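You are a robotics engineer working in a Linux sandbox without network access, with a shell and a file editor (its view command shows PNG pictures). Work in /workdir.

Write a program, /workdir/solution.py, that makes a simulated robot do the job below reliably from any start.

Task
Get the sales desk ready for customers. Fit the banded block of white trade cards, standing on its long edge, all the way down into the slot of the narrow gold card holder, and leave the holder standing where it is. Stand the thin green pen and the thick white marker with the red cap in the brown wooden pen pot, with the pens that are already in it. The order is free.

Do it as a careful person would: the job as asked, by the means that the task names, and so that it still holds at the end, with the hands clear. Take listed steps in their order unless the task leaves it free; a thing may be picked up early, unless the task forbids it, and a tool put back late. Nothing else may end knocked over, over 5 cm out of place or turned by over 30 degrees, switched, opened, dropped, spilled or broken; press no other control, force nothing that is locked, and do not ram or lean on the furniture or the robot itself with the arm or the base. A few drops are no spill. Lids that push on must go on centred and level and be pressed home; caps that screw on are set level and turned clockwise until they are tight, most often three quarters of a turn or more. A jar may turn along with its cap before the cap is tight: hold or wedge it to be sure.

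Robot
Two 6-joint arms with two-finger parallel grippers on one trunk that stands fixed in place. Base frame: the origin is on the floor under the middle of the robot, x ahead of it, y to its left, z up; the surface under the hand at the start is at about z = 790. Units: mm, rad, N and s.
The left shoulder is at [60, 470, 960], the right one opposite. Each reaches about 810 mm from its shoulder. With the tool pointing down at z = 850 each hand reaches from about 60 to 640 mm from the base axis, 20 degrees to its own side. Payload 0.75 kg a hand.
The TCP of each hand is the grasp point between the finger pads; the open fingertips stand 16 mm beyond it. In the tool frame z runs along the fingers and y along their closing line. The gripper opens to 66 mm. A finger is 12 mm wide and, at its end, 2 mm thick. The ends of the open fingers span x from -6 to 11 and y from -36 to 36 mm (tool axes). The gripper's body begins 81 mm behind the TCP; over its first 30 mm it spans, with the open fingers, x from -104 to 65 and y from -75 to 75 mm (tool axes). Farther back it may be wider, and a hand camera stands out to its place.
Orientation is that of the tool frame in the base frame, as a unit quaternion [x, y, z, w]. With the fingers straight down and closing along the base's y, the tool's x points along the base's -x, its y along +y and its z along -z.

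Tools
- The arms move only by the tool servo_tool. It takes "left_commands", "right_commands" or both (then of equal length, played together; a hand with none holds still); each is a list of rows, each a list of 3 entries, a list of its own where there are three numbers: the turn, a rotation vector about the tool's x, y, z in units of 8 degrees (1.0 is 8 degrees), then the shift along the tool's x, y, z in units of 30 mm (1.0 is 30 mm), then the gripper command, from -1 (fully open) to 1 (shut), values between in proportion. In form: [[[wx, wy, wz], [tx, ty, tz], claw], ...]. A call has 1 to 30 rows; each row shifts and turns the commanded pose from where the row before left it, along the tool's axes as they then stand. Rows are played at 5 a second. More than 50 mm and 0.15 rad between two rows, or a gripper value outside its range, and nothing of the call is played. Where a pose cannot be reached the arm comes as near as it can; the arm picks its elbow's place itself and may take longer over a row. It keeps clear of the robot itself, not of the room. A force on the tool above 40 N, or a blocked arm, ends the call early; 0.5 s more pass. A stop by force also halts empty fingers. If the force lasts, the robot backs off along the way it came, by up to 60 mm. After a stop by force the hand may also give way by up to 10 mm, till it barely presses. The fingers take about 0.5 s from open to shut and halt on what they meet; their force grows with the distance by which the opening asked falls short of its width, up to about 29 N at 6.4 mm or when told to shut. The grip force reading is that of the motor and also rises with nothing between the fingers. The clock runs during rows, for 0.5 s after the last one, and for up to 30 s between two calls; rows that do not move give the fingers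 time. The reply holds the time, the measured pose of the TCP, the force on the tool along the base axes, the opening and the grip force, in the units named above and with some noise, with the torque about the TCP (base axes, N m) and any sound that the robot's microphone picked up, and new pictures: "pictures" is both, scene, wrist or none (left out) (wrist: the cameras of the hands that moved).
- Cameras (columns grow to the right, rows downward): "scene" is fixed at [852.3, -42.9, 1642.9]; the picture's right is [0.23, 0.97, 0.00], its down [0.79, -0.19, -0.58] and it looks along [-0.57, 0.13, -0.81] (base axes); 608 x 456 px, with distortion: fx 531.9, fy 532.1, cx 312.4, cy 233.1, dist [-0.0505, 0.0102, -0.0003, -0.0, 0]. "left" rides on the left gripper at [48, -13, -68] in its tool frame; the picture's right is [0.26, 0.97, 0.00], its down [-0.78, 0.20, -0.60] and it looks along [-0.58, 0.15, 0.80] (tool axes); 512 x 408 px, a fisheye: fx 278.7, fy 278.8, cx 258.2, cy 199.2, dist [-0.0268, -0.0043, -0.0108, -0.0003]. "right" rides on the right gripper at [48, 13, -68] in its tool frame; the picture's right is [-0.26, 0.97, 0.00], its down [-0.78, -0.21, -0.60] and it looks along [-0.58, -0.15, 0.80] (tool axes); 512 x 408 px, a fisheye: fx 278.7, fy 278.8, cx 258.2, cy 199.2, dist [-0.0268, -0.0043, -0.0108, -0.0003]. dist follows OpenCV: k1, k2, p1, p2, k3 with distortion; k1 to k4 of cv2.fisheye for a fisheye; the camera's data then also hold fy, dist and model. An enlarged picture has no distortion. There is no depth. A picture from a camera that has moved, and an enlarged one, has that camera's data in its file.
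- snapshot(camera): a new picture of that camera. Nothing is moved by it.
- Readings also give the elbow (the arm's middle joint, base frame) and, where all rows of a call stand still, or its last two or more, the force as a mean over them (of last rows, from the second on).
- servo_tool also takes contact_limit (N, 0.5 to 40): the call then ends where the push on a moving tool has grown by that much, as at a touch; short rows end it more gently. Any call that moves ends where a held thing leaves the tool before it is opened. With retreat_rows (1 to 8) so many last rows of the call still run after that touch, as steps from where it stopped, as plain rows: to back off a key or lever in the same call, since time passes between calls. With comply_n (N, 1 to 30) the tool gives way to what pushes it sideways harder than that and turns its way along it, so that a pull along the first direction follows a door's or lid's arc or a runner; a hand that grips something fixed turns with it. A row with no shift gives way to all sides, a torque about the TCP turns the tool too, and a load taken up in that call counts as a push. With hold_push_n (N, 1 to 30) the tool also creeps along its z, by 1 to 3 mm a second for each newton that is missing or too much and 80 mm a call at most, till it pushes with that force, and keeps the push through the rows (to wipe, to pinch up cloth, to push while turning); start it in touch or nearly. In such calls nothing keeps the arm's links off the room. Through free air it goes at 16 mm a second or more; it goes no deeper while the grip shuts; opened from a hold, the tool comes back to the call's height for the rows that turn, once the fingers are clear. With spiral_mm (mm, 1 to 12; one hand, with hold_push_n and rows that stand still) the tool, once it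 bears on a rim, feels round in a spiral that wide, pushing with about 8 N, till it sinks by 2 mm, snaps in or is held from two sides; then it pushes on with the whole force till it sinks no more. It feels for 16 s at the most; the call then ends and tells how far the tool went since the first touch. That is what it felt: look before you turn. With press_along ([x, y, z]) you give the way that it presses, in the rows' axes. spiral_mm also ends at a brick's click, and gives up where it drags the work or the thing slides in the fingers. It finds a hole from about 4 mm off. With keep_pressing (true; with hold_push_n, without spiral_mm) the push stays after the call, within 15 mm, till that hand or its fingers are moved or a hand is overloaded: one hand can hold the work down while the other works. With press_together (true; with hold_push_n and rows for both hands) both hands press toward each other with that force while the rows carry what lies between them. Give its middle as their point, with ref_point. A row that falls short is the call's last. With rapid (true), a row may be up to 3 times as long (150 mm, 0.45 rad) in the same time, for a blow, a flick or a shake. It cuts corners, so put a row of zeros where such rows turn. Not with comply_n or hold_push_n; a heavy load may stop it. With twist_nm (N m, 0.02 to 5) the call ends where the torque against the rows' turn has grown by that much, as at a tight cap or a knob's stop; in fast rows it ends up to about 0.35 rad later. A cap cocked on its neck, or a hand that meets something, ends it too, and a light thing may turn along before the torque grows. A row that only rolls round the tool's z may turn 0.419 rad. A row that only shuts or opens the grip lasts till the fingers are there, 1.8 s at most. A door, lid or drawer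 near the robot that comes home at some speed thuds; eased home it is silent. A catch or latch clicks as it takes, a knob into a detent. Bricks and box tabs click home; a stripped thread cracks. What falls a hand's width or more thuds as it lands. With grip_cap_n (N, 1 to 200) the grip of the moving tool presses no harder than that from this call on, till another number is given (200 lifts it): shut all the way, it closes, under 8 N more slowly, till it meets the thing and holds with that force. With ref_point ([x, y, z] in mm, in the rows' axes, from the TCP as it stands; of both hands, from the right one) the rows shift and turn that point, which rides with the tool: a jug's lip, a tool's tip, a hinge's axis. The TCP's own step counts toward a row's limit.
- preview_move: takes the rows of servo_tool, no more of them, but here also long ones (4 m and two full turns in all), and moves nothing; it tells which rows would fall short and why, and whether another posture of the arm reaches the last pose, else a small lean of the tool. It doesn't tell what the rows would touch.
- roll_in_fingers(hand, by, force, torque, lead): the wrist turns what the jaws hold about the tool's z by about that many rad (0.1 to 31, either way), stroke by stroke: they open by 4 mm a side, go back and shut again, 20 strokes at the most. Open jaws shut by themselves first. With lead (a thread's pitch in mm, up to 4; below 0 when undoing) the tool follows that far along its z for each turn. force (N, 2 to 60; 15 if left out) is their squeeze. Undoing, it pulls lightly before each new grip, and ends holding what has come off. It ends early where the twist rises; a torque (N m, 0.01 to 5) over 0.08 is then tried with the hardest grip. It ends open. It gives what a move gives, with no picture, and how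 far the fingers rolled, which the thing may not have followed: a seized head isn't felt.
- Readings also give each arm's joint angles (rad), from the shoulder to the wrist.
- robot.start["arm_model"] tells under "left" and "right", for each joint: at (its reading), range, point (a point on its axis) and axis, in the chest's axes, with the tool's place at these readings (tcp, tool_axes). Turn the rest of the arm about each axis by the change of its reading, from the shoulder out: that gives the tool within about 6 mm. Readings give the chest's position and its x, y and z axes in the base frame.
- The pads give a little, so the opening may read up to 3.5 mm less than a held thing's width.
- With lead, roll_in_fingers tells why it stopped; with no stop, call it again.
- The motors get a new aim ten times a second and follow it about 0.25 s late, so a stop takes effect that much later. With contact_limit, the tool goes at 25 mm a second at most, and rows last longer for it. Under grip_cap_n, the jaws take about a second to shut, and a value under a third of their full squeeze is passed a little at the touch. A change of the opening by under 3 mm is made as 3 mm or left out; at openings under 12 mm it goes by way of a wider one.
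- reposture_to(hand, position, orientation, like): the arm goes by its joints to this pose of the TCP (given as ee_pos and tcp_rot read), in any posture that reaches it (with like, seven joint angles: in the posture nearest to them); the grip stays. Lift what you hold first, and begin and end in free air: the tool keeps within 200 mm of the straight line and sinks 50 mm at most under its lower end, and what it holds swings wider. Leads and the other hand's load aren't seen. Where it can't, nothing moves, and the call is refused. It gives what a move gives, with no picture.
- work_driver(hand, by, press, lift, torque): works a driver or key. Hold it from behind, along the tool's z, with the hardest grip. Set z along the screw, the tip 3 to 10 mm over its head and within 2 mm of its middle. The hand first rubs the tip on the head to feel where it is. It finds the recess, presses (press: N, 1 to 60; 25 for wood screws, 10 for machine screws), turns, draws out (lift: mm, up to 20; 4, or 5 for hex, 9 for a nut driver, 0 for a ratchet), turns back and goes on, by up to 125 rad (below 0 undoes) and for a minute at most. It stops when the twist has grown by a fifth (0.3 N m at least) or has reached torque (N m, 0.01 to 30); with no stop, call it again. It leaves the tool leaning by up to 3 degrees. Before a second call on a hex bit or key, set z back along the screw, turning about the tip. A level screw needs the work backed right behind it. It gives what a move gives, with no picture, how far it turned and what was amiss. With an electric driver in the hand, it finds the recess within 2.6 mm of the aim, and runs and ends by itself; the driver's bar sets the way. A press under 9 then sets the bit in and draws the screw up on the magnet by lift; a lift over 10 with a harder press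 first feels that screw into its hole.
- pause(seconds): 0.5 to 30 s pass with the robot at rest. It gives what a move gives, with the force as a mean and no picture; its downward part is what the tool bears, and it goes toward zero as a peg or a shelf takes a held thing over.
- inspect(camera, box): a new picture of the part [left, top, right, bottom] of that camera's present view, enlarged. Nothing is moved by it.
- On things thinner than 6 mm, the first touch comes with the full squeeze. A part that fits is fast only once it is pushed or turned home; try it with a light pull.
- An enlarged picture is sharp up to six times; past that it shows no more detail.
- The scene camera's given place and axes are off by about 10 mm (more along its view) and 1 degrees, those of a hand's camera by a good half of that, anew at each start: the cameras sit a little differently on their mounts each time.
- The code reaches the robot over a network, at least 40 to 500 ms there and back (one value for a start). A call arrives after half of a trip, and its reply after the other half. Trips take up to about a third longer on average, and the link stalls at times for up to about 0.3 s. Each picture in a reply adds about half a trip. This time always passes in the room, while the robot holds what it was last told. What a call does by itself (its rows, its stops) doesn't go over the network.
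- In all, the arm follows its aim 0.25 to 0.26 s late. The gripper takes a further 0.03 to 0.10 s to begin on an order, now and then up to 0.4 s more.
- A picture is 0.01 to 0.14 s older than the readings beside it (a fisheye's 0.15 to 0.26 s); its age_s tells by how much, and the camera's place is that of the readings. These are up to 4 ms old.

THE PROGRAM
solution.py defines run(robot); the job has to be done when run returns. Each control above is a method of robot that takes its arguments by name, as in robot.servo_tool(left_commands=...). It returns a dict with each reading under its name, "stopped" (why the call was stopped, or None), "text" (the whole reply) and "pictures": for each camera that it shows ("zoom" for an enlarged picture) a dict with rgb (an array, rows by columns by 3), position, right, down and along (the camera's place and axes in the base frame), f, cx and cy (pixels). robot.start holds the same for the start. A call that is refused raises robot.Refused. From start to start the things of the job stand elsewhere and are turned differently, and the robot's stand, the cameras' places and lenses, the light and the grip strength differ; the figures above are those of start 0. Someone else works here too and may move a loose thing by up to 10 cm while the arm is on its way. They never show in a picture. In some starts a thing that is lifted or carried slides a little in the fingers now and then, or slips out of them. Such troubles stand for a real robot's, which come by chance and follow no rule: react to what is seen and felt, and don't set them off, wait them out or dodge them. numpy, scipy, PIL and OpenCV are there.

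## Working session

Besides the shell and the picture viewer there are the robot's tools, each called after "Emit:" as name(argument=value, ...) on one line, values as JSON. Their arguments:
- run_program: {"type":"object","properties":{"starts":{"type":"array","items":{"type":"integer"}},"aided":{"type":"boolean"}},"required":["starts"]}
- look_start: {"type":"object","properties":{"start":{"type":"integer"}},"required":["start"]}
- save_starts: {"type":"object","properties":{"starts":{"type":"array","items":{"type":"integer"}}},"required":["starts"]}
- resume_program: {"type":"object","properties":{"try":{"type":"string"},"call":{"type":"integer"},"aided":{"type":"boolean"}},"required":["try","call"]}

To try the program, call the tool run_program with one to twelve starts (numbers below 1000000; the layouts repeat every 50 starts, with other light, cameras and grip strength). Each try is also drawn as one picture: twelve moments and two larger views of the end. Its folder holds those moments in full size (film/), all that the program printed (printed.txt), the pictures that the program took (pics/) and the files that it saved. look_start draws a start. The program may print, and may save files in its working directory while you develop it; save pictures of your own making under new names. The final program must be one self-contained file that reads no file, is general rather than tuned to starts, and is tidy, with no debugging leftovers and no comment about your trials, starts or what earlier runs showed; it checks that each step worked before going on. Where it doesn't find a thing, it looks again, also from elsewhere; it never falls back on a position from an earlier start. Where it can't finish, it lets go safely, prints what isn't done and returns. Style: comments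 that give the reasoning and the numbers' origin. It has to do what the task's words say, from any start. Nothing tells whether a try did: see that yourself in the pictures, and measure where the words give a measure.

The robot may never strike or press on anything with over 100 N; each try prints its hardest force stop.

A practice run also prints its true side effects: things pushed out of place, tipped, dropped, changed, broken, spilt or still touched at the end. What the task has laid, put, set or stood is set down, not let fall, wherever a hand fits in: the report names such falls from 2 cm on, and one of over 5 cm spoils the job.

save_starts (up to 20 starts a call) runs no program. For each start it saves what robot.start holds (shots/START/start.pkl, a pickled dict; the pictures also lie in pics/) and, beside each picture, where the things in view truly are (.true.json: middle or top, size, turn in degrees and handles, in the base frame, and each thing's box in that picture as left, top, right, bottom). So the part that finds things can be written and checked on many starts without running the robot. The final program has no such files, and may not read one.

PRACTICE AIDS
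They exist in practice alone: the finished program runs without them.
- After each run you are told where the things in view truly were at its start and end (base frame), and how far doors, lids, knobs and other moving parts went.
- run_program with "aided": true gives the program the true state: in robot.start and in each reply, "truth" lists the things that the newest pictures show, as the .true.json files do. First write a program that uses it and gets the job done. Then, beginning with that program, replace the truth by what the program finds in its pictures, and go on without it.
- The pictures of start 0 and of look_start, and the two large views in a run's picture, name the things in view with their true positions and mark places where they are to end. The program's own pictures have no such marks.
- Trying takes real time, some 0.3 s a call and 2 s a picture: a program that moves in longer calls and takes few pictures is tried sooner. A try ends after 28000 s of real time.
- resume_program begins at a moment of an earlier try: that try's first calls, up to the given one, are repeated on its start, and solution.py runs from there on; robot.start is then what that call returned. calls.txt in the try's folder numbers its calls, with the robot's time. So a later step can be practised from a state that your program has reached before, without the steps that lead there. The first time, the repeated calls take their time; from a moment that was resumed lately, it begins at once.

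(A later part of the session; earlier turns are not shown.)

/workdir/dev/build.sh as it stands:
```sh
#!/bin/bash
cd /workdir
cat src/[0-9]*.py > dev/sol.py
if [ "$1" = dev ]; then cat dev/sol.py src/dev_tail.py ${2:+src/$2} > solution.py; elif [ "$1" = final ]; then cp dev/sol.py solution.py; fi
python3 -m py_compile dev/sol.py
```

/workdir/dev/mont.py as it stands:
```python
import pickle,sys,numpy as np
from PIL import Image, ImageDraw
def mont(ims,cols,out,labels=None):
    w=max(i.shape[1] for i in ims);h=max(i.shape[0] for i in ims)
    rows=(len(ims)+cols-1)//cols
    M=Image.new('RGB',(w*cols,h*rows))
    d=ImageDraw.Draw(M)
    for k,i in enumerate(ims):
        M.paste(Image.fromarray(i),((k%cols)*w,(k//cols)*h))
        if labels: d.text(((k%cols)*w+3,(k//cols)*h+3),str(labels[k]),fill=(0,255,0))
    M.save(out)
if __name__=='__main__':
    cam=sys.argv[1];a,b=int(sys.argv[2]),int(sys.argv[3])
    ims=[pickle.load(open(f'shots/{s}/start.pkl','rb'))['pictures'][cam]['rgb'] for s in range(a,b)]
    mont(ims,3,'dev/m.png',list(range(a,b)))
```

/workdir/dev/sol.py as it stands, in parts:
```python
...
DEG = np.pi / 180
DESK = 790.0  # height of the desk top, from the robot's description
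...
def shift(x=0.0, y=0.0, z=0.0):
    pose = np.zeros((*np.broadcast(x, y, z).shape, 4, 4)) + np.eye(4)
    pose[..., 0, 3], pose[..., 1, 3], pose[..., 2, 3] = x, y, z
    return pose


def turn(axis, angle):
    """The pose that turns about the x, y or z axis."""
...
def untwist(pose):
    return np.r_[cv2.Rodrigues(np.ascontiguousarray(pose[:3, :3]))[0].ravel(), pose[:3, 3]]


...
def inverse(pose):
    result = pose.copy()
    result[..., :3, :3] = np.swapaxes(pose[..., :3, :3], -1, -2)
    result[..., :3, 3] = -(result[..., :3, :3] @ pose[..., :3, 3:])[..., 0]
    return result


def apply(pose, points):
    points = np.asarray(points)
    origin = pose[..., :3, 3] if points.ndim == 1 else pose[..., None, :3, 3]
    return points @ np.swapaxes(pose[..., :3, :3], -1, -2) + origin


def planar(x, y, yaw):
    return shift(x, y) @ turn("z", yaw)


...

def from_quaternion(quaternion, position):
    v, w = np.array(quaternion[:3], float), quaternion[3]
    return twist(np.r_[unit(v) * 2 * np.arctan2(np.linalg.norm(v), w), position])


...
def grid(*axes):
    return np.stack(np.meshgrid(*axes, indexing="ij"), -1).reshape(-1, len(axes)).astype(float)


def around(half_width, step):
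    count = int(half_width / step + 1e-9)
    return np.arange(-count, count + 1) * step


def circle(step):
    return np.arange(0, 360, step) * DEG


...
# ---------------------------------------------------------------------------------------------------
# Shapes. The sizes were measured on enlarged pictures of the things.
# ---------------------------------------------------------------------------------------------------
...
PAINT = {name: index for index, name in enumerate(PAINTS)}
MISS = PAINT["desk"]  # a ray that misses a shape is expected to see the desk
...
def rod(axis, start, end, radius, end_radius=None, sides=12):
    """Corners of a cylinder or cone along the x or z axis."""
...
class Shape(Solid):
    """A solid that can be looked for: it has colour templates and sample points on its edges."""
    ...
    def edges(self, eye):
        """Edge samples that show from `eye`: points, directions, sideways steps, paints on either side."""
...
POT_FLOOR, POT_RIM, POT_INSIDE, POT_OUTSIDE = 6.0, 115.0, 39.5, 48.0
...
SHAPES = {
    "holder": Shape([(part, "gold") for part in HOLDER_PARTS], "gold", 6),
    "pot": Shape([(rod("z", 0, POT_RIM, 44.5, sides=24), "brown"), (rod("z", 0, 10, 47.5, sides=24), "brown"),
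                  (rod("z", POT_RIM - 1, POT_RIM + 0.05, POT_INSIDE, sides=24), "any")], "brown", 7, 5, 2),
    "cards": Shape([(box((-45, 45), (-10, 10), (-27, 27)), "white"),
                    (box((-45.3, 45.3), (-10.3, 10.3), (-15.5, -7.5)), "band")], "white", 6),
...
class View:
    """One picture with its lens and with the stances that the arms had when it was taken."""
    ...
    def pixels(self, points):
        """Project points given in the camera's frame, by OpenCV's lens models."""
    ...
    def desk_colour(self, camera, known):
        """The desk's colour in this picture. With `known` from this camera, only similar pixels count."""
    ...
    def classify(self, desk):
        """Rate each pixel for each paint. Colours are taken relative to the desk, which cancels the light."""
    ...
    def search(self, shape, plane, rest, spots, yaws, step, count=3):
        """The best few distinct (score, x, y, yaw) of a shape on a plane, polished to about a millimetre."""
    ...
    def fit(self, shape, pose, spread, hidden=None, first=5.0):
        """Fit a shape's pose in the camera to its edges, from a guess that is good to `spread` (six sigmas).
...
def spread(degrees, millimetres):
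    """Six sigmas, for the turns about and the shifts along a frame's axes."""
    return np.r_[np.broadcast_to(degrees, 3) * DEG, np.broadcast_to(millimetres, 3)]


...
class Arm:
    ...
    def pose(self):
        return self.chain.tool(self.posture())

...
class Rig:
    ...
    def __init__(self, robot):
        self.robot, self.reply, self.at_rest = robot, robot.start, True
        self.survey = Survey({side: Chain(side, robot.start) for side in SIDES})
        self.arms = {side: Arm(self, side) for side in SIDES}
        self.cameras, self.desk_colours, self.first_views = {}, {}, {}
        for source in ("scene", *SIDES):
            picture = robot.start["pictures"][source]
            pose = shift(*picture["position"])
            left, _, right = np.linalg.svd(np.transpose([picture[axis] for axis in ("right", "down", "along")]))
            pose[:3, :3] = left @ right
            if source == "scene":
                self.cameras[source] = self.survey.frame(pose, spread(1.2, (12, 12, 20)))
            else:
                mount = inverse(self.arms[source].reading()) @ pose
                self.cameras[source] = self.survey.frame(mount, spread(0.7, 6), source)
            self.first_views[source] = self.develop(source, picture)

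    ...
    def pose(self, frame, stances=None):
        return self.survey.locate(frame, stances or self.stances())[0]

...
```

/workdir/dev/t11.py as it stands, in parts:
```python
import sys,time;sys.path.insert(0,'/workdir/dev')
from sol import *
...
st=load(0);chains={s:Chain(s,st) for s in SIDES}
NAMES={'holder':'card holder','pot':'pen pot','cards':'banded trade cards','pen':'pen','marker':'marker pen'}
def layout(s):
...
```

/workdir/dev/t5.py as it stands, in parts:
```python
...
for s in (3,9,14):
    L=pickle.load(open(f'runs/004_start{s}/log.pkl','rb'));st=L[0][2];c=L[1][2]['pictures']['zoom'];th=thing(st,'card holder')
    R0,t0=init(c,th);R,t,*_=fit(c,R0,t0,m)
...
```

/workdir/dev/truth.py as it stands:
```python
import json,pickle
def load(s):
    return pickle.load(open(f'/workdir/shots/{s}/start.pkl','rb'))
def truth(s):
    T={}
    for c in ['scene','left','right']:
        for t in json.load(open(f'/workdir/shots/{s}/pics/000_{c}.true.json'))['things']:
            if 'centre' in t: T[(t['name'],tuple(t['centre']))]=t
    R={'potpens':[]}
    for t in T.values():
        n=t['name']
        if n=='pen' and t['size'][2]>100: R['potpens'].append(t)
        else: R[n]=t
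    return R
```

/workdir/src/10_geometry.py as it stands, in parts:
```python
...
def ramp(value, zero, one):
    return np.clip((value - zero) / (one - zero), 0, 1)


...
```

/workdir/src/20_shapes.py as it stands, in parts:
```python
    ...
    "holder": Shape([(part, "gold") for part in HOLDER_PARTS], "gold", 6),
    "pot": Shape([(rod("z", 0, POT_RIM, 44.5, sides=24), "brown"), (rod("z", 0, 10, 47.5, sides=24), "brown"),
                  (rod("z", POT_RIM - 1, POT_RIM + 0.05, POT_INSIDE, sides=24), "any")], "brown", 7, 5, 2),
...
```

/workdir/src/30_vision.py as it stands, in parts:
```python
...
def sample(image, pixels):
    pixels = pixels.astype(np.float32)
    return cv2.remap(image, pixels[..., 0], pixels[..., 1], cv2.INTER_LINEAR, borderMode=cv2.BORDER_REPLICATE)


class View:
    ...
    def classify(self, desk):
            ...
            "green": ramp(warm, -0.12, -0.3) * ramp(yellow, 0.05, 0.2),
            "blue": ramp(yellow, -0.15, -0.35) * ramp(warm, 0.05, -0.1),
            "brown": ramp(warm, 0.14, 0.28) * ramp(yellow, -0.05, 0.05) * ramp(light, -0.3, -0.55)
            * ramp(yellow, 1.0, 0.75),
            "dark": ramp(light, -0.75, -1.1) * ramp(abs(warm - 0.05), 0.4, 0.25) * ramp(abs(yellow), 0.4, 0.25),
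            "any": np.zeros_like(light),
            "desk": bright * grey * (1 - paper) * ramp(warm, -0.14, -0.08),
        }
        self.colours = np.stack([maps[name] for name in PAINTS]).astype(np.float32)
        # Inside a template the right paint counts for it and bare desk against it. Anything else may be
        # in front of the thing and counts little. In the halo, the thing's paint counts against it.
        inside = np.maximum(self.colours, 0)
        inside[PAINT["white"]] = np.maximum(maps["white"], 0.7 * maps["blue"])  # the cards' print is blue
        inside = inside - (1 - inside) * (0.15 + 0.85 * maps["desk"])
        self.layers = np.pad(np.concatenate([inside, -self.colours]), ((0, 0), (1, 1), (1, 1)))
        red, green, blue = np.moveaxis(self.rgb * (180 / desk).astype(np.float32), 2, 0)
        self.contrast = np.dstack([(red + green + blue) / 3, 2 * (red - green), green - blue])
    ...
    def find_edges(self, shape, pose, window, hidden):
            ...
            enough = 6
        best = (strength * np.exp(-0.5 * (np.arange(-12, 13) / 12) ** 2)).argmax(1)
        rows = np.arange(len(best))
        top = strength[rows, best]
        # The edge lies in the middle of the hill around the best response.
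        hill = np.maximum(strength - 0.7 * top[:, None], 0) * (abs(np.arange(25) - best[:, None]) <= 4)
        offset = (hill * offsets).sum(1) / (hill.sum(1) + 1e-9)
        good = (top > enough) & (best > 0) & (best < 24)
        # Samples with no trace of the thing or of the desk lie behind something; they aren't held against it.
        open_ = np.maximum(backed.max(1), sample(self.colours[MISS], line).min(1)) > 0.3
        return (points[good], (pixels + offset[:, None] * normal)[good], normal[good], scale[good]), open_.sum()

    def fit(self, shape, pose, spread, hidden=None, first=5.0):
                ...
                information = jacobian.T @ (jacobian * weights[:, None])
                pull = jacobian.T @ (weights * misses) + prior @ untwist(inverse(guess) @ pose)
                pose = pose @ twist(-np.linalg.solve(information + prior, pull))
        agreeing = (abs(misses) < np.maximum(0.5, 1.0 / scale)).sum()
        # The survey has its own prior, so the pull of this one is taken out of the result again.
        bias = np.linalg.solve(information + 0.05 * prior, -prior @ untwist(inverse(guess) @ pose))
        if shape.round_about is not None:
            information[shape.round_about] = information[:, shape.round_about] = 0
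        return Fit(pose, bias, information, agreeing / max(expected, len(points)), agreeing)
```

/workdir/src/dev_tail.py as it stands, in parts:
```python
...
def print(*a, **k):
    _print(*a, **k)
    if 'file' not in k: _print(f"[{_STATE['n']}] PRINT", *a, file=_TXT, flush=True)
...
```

```bash
cd /workdir; wc -l src/*.py; sed -i 's/spread(1.2, (12, 12, 20))/spread(1.6, (12, 12, 20))/' src/50_rig.py; cat > dev/t12.py <<'EOF'
import sys,pickle,time;sys.path.insert(0,'/workdir/dev')
from sol import *
from mont import mont
from truth import truth
np.set_printoptions(precision=1,suppress=True,linewidth=200)
def campose(c):
    T=shift(*c['position']);u,_,vt=np.linalg.svd(np.array([c['right'],c['down'],c['along']]).T);T[:3,:3]=u@vt;return T
def overlay(v,sh,pose):
    im=v.rgb.astype(np.uint8).copy(); p=v.pixels(apply(pose,sh.edges(inverse(pose)[:3,3])[0]))
    for x,y in p: cv2.circle(im,(int(x*16),int(y*16)),10,(0,255,255),-1,cv2.LINE_AA,4)
    a=np.maximum(p.min(0)-25,0).astype(int);b=(p.max(0)+25).astype(int);im=im[a[1]:b[1],a[0]:b[0]];k=380/max(im.shape)
    return cv2.resize(im,None,fx=k,fy=k,interpolation=cv2.INTER_CUBIC)
NAMES={'holder':'card holder','cards':'banded trade cards','pen':'pen','marker':'marker pen','pot':'pen pot'}
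REST={'holder':0,'pot':0,'cards':27,'pen':5,'marker':8.7}
ims=[]
for n in NAMES:
  for s in (3,9,12,14):
    L=pickle.load(open(f'runs/004_start{s}/log.pkl','rb'));T=truth(s)
    if NAMES[n] not in T: continue
    c=np.array(T[NAMES[n]]['centre']);Z=[r['pictures']['zoom'] for k,_,r in L if k=='inspect']
    def off(z):
        v=View('scene',z,None);return np.linalg.norm(v.pixels(apply(inverse(campose(z)),c))-v.size/2)
    z=min(Z,key=off);v=View('scene',z,None);C=campose(z);v.classify(v.desk_colour(C,None));sh=SHAPES[n];rest=shift(z=REST[n])
    plane=inverse(C)@shift(c[0],c[1],DESK)@turn('z',T[NAMES[n]]['yaw']*DEG)
    F=v.search(sh,plane,rest,grid(around(60,3),around(60,3)),around(8*DEG,4*DEG) if n!='pot' else [0.],3,2)[0]
    P=plane@planar(*F[1:])@rest
    FF=[v.fit(sh,P,spread(2,10),None,w) for w in (5,2.5,1.2)]
    f=max([f for f in FF if f],key=lambda f:f.share,default=None)
    e=untwist(inverse(P)@f.pose) if f else 0
    print(n,s,f'{F[0]:.2f}',[f and f'{f.share:.2f}/{f.count}' for f in FF],f and (e[:3]/DEG,f'range {np.linalg.norm(f.pose[:3,3])/np.linalg.norm(apply(inverse(C),c-[0,0,sh.middle[2]])):.3f}'))
    if n in sys.argv[1:]: ims.append(overlay(v,sh,f.pose if f else P))
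mont(ims,4,'dev/m.png')
EOF
export OMP_NUM_THREADS=1; dev/build.sh; timeout 200 python3 dev/t12.py cards pot
```

```text
  208 src/10_geometry.py
  150 src/20_shapes.py
  225 src/30_vision.py
  102 src/40_survey.py
  202 src/50_rig.py
  275 src/60_planner.py
  205 src/70_scout.py
  288 src/80_job.py
   80 src/dev_tail.py
 1735 total
holder 3 0.90 ['0.89/339', '0.89/339', '0.84/322'] (array([ 0.9, -1.1,  1. ]), 'range 1.006')
holder 9 0.93 ['0.87/291', '0.87/291', '0.87/284'] (array([ 1.4, -0.9, -1.1]), 'range 0.999')
holder 12 0.93 ['0.92/341', '0.92/342', '0.94/347'] (array([0.2, 0.6, 0.7]), 'range 1.022')
holder 14 0.85 ['0.97/376', '0.97/376', '0.97/376'] (array([0.8, 1.3, 0. ]), 'range 1.012')
cards 3 0.80 ['0.89/156', '0.89/157', '0.89/157'] (array([-0.3, -0.7,  0.1]), 'range 1.011')
cards 9 0.84 ['0.95/223', '0.95/223', '0.95/223'] (array([-0.5, -0.2, -0.6]), 'range 1.006')
cards 12 0.86 ['0.95/223', '0.95/222', '0.86/202'] (array([ 0.2,  0.9, -0.4]), 'range 1.023')
cards 14 0.90 ['0.94/219', '0.94/219', '0.94/219'] (array([-1.6,  1. , -0.6]), 'range 1.010')
pen 3 0.68 ['0.90/99', '0.89/98', '0.89/98'] (array([-0.4,  2.2,  2.4]), 'range 1.016')
pen 9 0.70 ['0.69/75', '0.69/75', '0.68/73'] (array([-0.2, -1.6,  0.1]), 'range 0.983')
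pen 12 0.59 ['0.67/52', '0.69/56', '0.65/49'] (array([-0.1, -0.1,  1.3]), 'range 0.994')
pen 14 0.72 ['0.83/86', '0.82/85', '0.79/81'] (array([ 1.4, -0.7, -1.2]), 'range 1.007')
marker 3 0.91 ['0.94/130', '0.94/130', '0.94/130'] (array([-0. , -0.4, -0.1]), 'range 1.007')
marker 9 0.91 ['0.87/111', '0.87/111', '0.90/115'] (array([-0.5, -2.4,  1.9]), 'range 0.991')
marker 12 0.89 ['0.85/115', '0.83/114', '0.81/110'] (array([-1.1,  1.1, -0.9]), 'range 0.996')
marker 14 0.90 ['0.85/106', '0.85/106', '0.85/106'] (array([-0. ,  1.6, -0.1]), 'range 1.023')
pot 3 0.90 ['0.42/65', '0.40/60', '0.40/61'] (array([-1. ,  2.4,  1.8]), 'range 1.022')
pot 9 0.88 ['0.57/90', '0.59/92', '0.59/90'] (array([-0.5, -0.5,  0.2]), 'range 0.983')
pot 12 0.83 ['0.58/84', '0.57/81', '0.57/82'] (array([-0.6,  0.1,  0.5]), 'range 0.996')
```

View /workdir/dev/m.png

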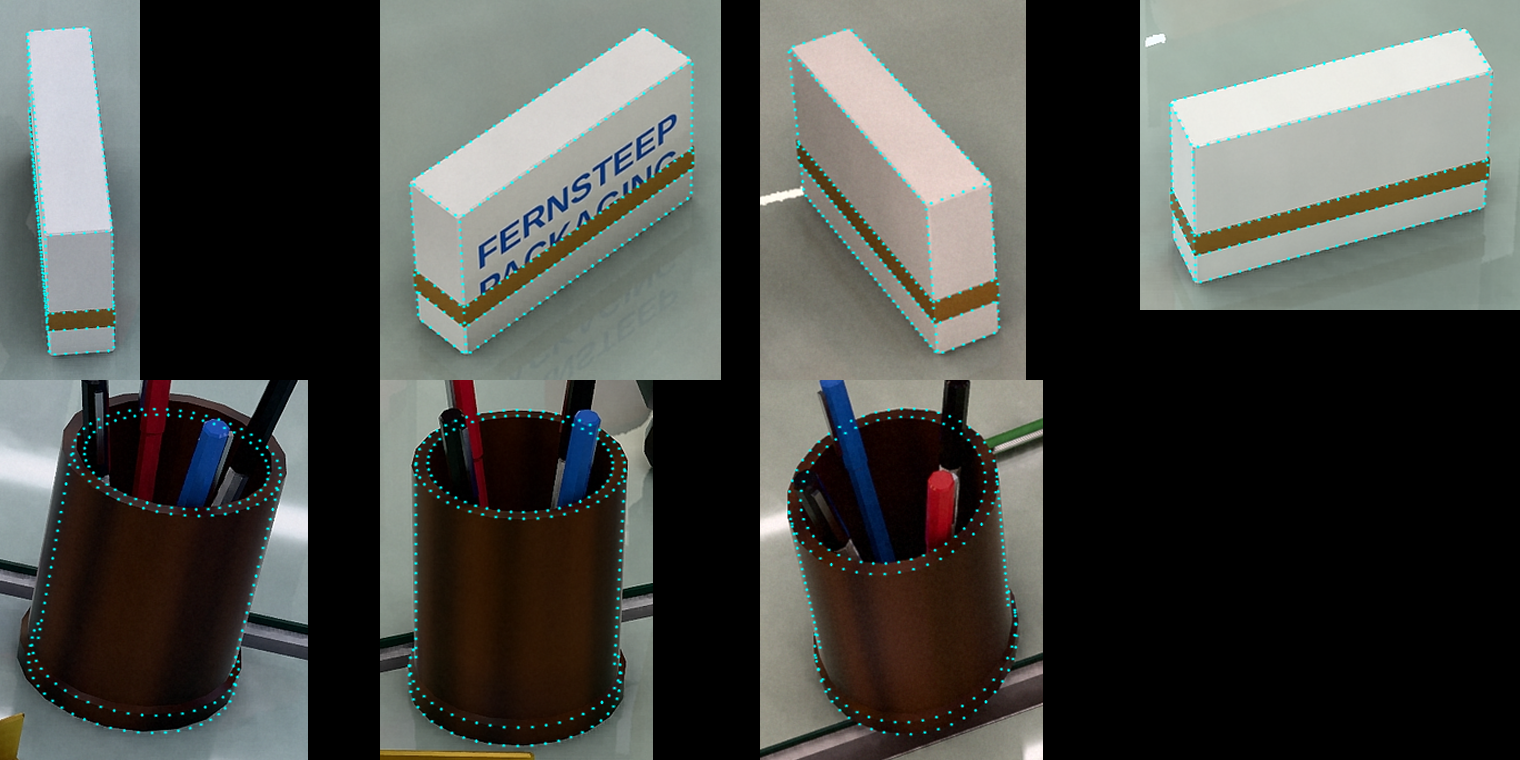

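```bash
cd /workdir; python3 - <<'EOF'
p='/workdir/src/30_vision.py'; s=open(p).read()
s=s.replace('''        self.colours = np.stack(''','''        # The pot's flanks are so dark that they have hardly any colour.
        maps["brown"] = np.maximum(maps["brown"], 0.55 * ramp(light, -0.6, -0.9) * ramp(warm, -0.2, -0.1)
                                   * ramp(yellow, -0.35, -0.25))
        self.colours = np.stack(''')
open(p,'w').write(s)
EOF
dev/build.sh; cat > dev/t13.py <<'EOF'
exec(open('/workdir/dev/t12.py').read().split("ims=[]")[0])
V=[]
for s in (3,9,12):
    L=pickle.load(open(f'runs/004_start{s}/log.pkl','rb'));T=truth(s);c=np.array(T['pen pot']['centre']);z=[r['pictures']['zoom'] for k,_,r in L if k=='inspect'][-1]
    v=View('scene',z,None);C=campose(z);v.classify(v.desk_colour(C,None));plane=inverse(C)@shift(c[0],c[1],DESK)
    F=v.search(SHAPES['pot'],plane,np.eye(4),grid(around(60,3),around(60,3)),[0.],3,2)[0];V.append((v,plane@planar(*F[1:]),np.linalg.norm(apply(inverse(C),c-[0,0,57])),F[0]))
def mk(r,rb,hb,ri):
    return Shape([(rod("z", 0, POT_RIM, r, sides=24), "brown"), (rod("z", 0, hb, rb, sides=24), "brown"),(rod("z", POT_RIM - 1, POT_RIM + 0.05, ri, sides=24), "any")], "brown", 7, 5, 2)
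def ev(p):
    sh=mk(*p);return [max([f for f in [v.fit(sh,P,spread(2,15),None,w) for w in (5,2.5)] if f],key=lambda f:f.share) for v,P,_,_ in V]
p=[44.5,47.5,10,39.5];best=0
for it in range(2):
  for k,st in enumerate((.5,.5,2,1)):
    for d in (-1,1):
        for _ in range(4):
            q=list(p);q[k]+=d*st;sc=np.mean([f.share for f in ev(q)])
            if sc>best: best,p=sc,q
            else: break
F=ev(p);print(p,best,[(round(f.share,2),round(np.linalg.norm(f.pose[:3,3])/r,3),round(s,2)) for f,(_,_,r,s) in zip(F,V)])
mont([overlay(v,mk(*p),f.pose) for f,(v,*_) in zip(F,V)],3,'dev/m.png')
EOF
export OMP_NUM_THREADS=1; timeout 400 python3 dev/t13.py
```

```text
[45.5, 48.0, 10, 39.5] 0.6741779469952371 [(np.float64(0.6), np.float64(0.986), np.float64(0.79)), (np.float64(0.72), np.float64(0.985), np.float64(0.86)), (np.float64(0.71), np.float64(1.005), np.float64(0.77))]
```

View /workdir/dev/m.png

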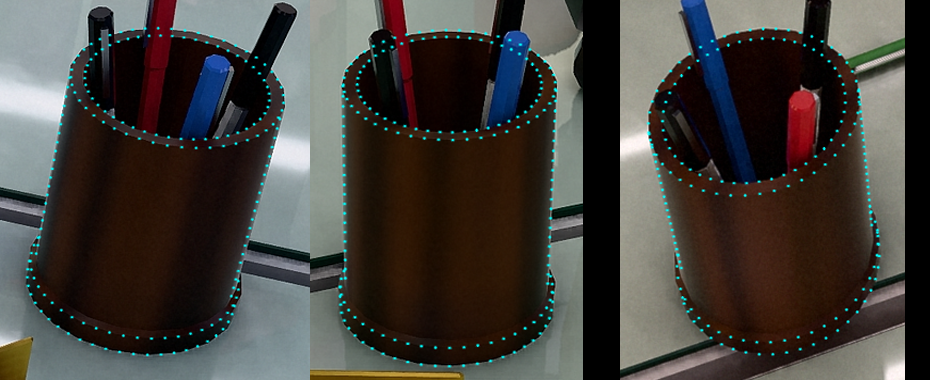

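```bash
cd /workdir; sed -i 's/rod("z", 0, POT_RIM, 44.5, sides=24)/rod("z", 0, POT_RIM, 45.7, sides=24)/; s/rod("z", 0, 10, 47.5, sides=24)/rod("z", 0, 10, POT_OUTSIDE, sides=24)/' src/20_shapes.py; sed -i 's/^POT_FLOOR, POT_RIM, POT_INSIDE, POT_OUTSIDE = .*/POT_FLOOR, POT_RIM, POT_INSIDE, POT_OUTSIDE = 6.0, 115.0, 40.0, 48.0/' src/20_shapes.py; export OMP_NUM_THREADS=1; dev/build.sh dev
timeout 280 python3 dev/fake.py 0 | tail -8; cut -c1-170 /tmp/fk/dev.txt | tail -22
```

```text
    r = old(self, *a, **k); after(self, r, *a, **k); return r
  File "/workdir/solution.py", line 1492, in prepare
    self.find(self.things[name])
    ~~~~~~~~~^^^^^^^^^^^^^^^^^^^
  File "/workdir/solution.py", line 1484, in find
    raise Setback(f"the {thing.name} can't be found")
solution.Setback: the pot can't be found

[73 0s] #42 pot/right False sc 0.21/1.00 mv 1,0 sg 63.8 
[73 0s] hunt failed pot right
[73 0s] Traceback (most recent call last):
  File "/workdir/solution.py", line 1733, in run
    try: _run(_Spy(robot))
         ~~~~^^^^^^^^^^^^^
  File "/workdir/solution.py", line 1658, in run
    Job(robot).work()
    ~~~~~~~~~~~~~~~^^
  File "/workdir/solution.py", line 1641, in work
    self.prepare()
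    ~~~~~~~~~~~~^^
  File "/workdir/solution.py", line 1698, in new
    r = old(self, *a, **k); after(self, r, *a, **k); return r
  File "/workdir/solution.py", line 1492, in prepare
    self.find(self.things[name])
    ~~~~~~~~~^^^^^^^^^^^^^^^^^^^
  File "/workdir/solution.py", line 1484, in find
    raise Setback(f"the {thing.name} can't be found")
solution.Setback: the pot can't be found

[73 0s] END real 17 cpu 18
```

```bash
cd /workdir; python3 - <<'EOF'
p='/workdir/src/30_vision.py'; s=open(p).read()
old=s[s.index("        # Samples with no trace"):s.index("        return (points[good]")]
new='''        # Faint creases, and samples with no trace of the thing or of the desk (they lie behind something),
        # aren't held against the fit.
        due = outline[:, 0] & (paints != PAINT["any"]).all(1)
        due &= np.maximum(backed.max(1), sample(self.colours[MISS], line).min(1)) > 0.3
'''
s=s.replace(old,new).replace("scale[good]), open_.sum()","scale[good]), (due | good).sum()").replace("agreeing / max(expected, len(points))","agreeing / expected")
open(p,'w').write(s)
EOF
export OMP_NUM_THREADS=1; dev/build.sh dev; timeout 200 python3 dev/t12.py pot | grep -E "^(pot|pen)"; timeout 280 python3 dev/fake.py 0 | tail -3; cut -c1-170 /tmp/fk/dev.txt | tail -12
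```

```text
pen 3 0.68 ['0.90/99', '0.89/98', '0.90/98'] (array([-0.4,  2.2,  2.4]), 'range 1.016')
pen 9 0.70 ['0.74/75', '0.75/75', '0.72/73'] (array([-0.2, -1.6,  0.1]), 'range 0.982')
pen 12 0.59 ['0.68/52', '0.72/56', '0.65/49'] (array([-0.1, -0.1,  1.3]), 'range 0.994')
pen 14 0.72 ['0.83/86', '0.83/85', '0.81/81'] (array([ 1.4, -0.7, -1.2]), 'range 1.007')
pot 3 0.90 ['0.79/113', '0.67/101', '0.44/56'] (array([-0.2, -0.7,  0.7]), 'range 0.987')
pot 9 0.87 ['0.87/137', '0.87/137', '0.88/137'] (array([-0.7,  0.3, -0.4]), 'range 0.987')
pot 12 0.76 ['0.81/110', '0.81/108', '0.83/109'] (array([-0.4, -0.6, -0.2]), 'range 1.007')
[374 0s] #213 cards/right None sc 0.45/0.73 mv 2,0 sg 64.3 share 0.30 n 43
[374 0s] hunt failed cards right
[378 0s] #214 cards/left None sc 0.57/0.99 mv 1,0 sg 60.5 share 0.50 n 58
[379 0s] #215 cards/left None sc 0.53/0.84 mv 2,1 sg 60.4 share 0.23 n 30
[380 0s] #216 cards/left None sc 0.53/0.78 mv 1,1 sg 60.4 share 0.27 n 23
[381 0s] #217 cards/left None sc 0.51/0.98 mv 4,4 sg 60.5 share 0.30 n 34
[381 0s] hunt failed cards left
[385 0s] #218 cards/left None sc 0.61/0.80 mv 15,-6 sg 60.4 share 0.23 n 13
[386 0s] #219 cards/left None sc 0.56/0.77 mv 0,0 sg 60.4 share 0.28 n 26
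[387 0s] #220 cards/left None sc 0.53/0.80 mv 1,0 sg 60.4 share 0.28 n 25
[388 0s] #221 cards/left None sc 0.49/0.84 mv 4,1 sg 60.4 share 0.25 n 22
[388 0s] hunt failed cards left
```

Emit:
run_program(starts=[0,3], aided=true)

```text
start 0: the program ran to its end; ended at 677 s after 373 calls; force stops 0; side effects: none; picture: runs/006_start0/film.png
truly, at the start (base frame, mm): banded trade cards middle [399.0, -84.0, 817.0], turned 134.0 degrees; card holder middle [404.0, 76.0, 817.0], turned -180.0 degrees; pen middle [499.0, 135.0, 795.0], turned -172.0 degrees; marker pen middle [389.0, -195.0, 799.0], turned -22.0 degrees; pen middle [588.0, 240.0, 871.0], turned -157.0 degrees; pen middle [602.0, 274.0, 871.0], turned 113.0 degrees; pen middle [623.0, 226.0, 871.0], turned -67.0 degrees; pen pot middle [613.0, 250.0, 847.0], turned 90.0 degrees; pen middle [637.0, 260.0, 871.0], turned 23.0 degrees; monitor middle [730.0, -200.0, 995.0], turned -90.0 degrees; desk cash drawer middle [465.0, -22.0, 651.0], slid to 0.0 (shut 0.0, open 304.0); monitor power switch middle [675.0, -280.0, 807.0], turned to -7.0 degrees (shut -7.0, open 7.0)
truly, at the end (base frame, mm): banded trade cards middle [406.0, 97.0, 820.0], turned -11.0 degrees; card holder middle [406.0, 95.0, 817.0], turned 168.0 degrees; pen middle [583.0, 259.0, 867.0], turned 150.0 degrees; pen pot top [613.0, 250.0, 796.0], turned 90.0 degrees; marker pen middle [622.0, 275.0, 863.0], turned -27.0 degrees; pen middle [589.0, 240.0, 871.0], turned -157.0 degrees; pen middle [603.0, 274.0, 871.0], turned 113.0 degrees; pen middle [622.0, 226.0, 871.0], turned -67.0 degrees; pen pot middle [613.0, 250.0, 847.0], turned 90.0 degrees; pen middle [637.0, 260.0, 871.0], turned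 23.0 degrees; desk keyboard tray middle [487.0, -481.0, 662.0], slid to 0.0 (shut 0.0, open 240.0)
truly, parts that move: desk cash drawer slides from 0 (shut) to 304 (open) mm: 0 at the start, 0 to 0 on the way, 0 at the end; monitor power switch turns from -7 (shut) to 7 (open) degrees: -7 at the start, -7 to -7 on the way, -7 at the end; desk keyboard tray slides from 0 (shut) to 240 (open) mm: 0 at the start, 0 to 0 on the way, 0 at the end; side cabinet top drawer slides from 0 (shut) to 360 (open) mm: 0 at the start, 0 to 0 on the way, 0 at the end
cards: the cards doesn't go all the way down
[-0.  -0.  -3.1  1.2 -3.6 29.2]

start 3: the program ran to its end; ended at 518 s after 367 calls; force stops 0; side effects: pot pen was pushed out of place; pot pen was pushed out of place; picture: runs/006_start3/film.png
truly, at the start (base frame, mm): banded trade cards middle [397.0, -23.0, 817.0], turned 116.0 degrees; card holder middle [559.0, 80.0, 817.0], turned 46.0 degrees; pen middle [440.0, 158.0, 795.0], turned -1.0 degrees; marker pen middle [513.0, -191.0, 799.0], turned 149.0 degrees; pen middle [588.0, 240.0, 871.0], turned -157.0 degrees; pen middle [602.0, 274.0, 871.0], turned 113.0 degrees; pen middle [623.0, 226.0, 871.0], turned -67.0 degrees; pen pot middle [613.0, 250.0, 847.0], turned 90.0 degrees; pen middle [637.0, 260.0, 871.0], turned 23.0 degrees
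truly, at the end (base frame, mm): banded trade cards middle [558.0, 81.0, 820.0], turned 48.0 degrees; card holder middle [559.0, 80.0, 817.0], turned 46.0 degrees; pen middle [582.0, 261.0, 867.0], turned -46.0 degrees; pen pot top [595.0, 248.0, 796.0], turned 73.0 degrees; marker pen middle [602.0, 276.0, 864.0], turned -41.0 degrees; pen middle [579.0, 244.0, 864.0], turned -167.0 degrees; pen middle [598.0, 259.0, 862.0], turned 71.0 degrees; pen middle [600.0, 245.0, 861.0], turned 35.0 degrees; pen middle [611.0, 252.0, 863.0], turned -83.0 degrees; pen pot middle [595.0, 248.0, 847.0], turned 73.0 degrees
truly, parts that move: desk keyboard tray slides from 0 (shut) to 240 (open) mm: 0 at the start, 0 to 0 on the way, 0 at the end; desk cash drawer slides from 0 (shut) to 304 (open) mm: 0 at the start, 0 to 0 on the way, 0 at the end; monitor power switch turns from -7 (shut) to 7 (open) degrees: -7 at the start, -7 to -7 on the way, -7 at the end; side cabinet top drawer slides from 0 (shut) to 360 (open) mm: 0 at the start, 0 to 0 on the way, 0 at the end
[ 0.  -0.   0.  11.8  5.4 27.7]
marker: the left hand is held up on its way down
marker: the left hand is held up on its way down
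marker: the marker doesn't go all the way down
pen: the left hand is held up on its way down
```

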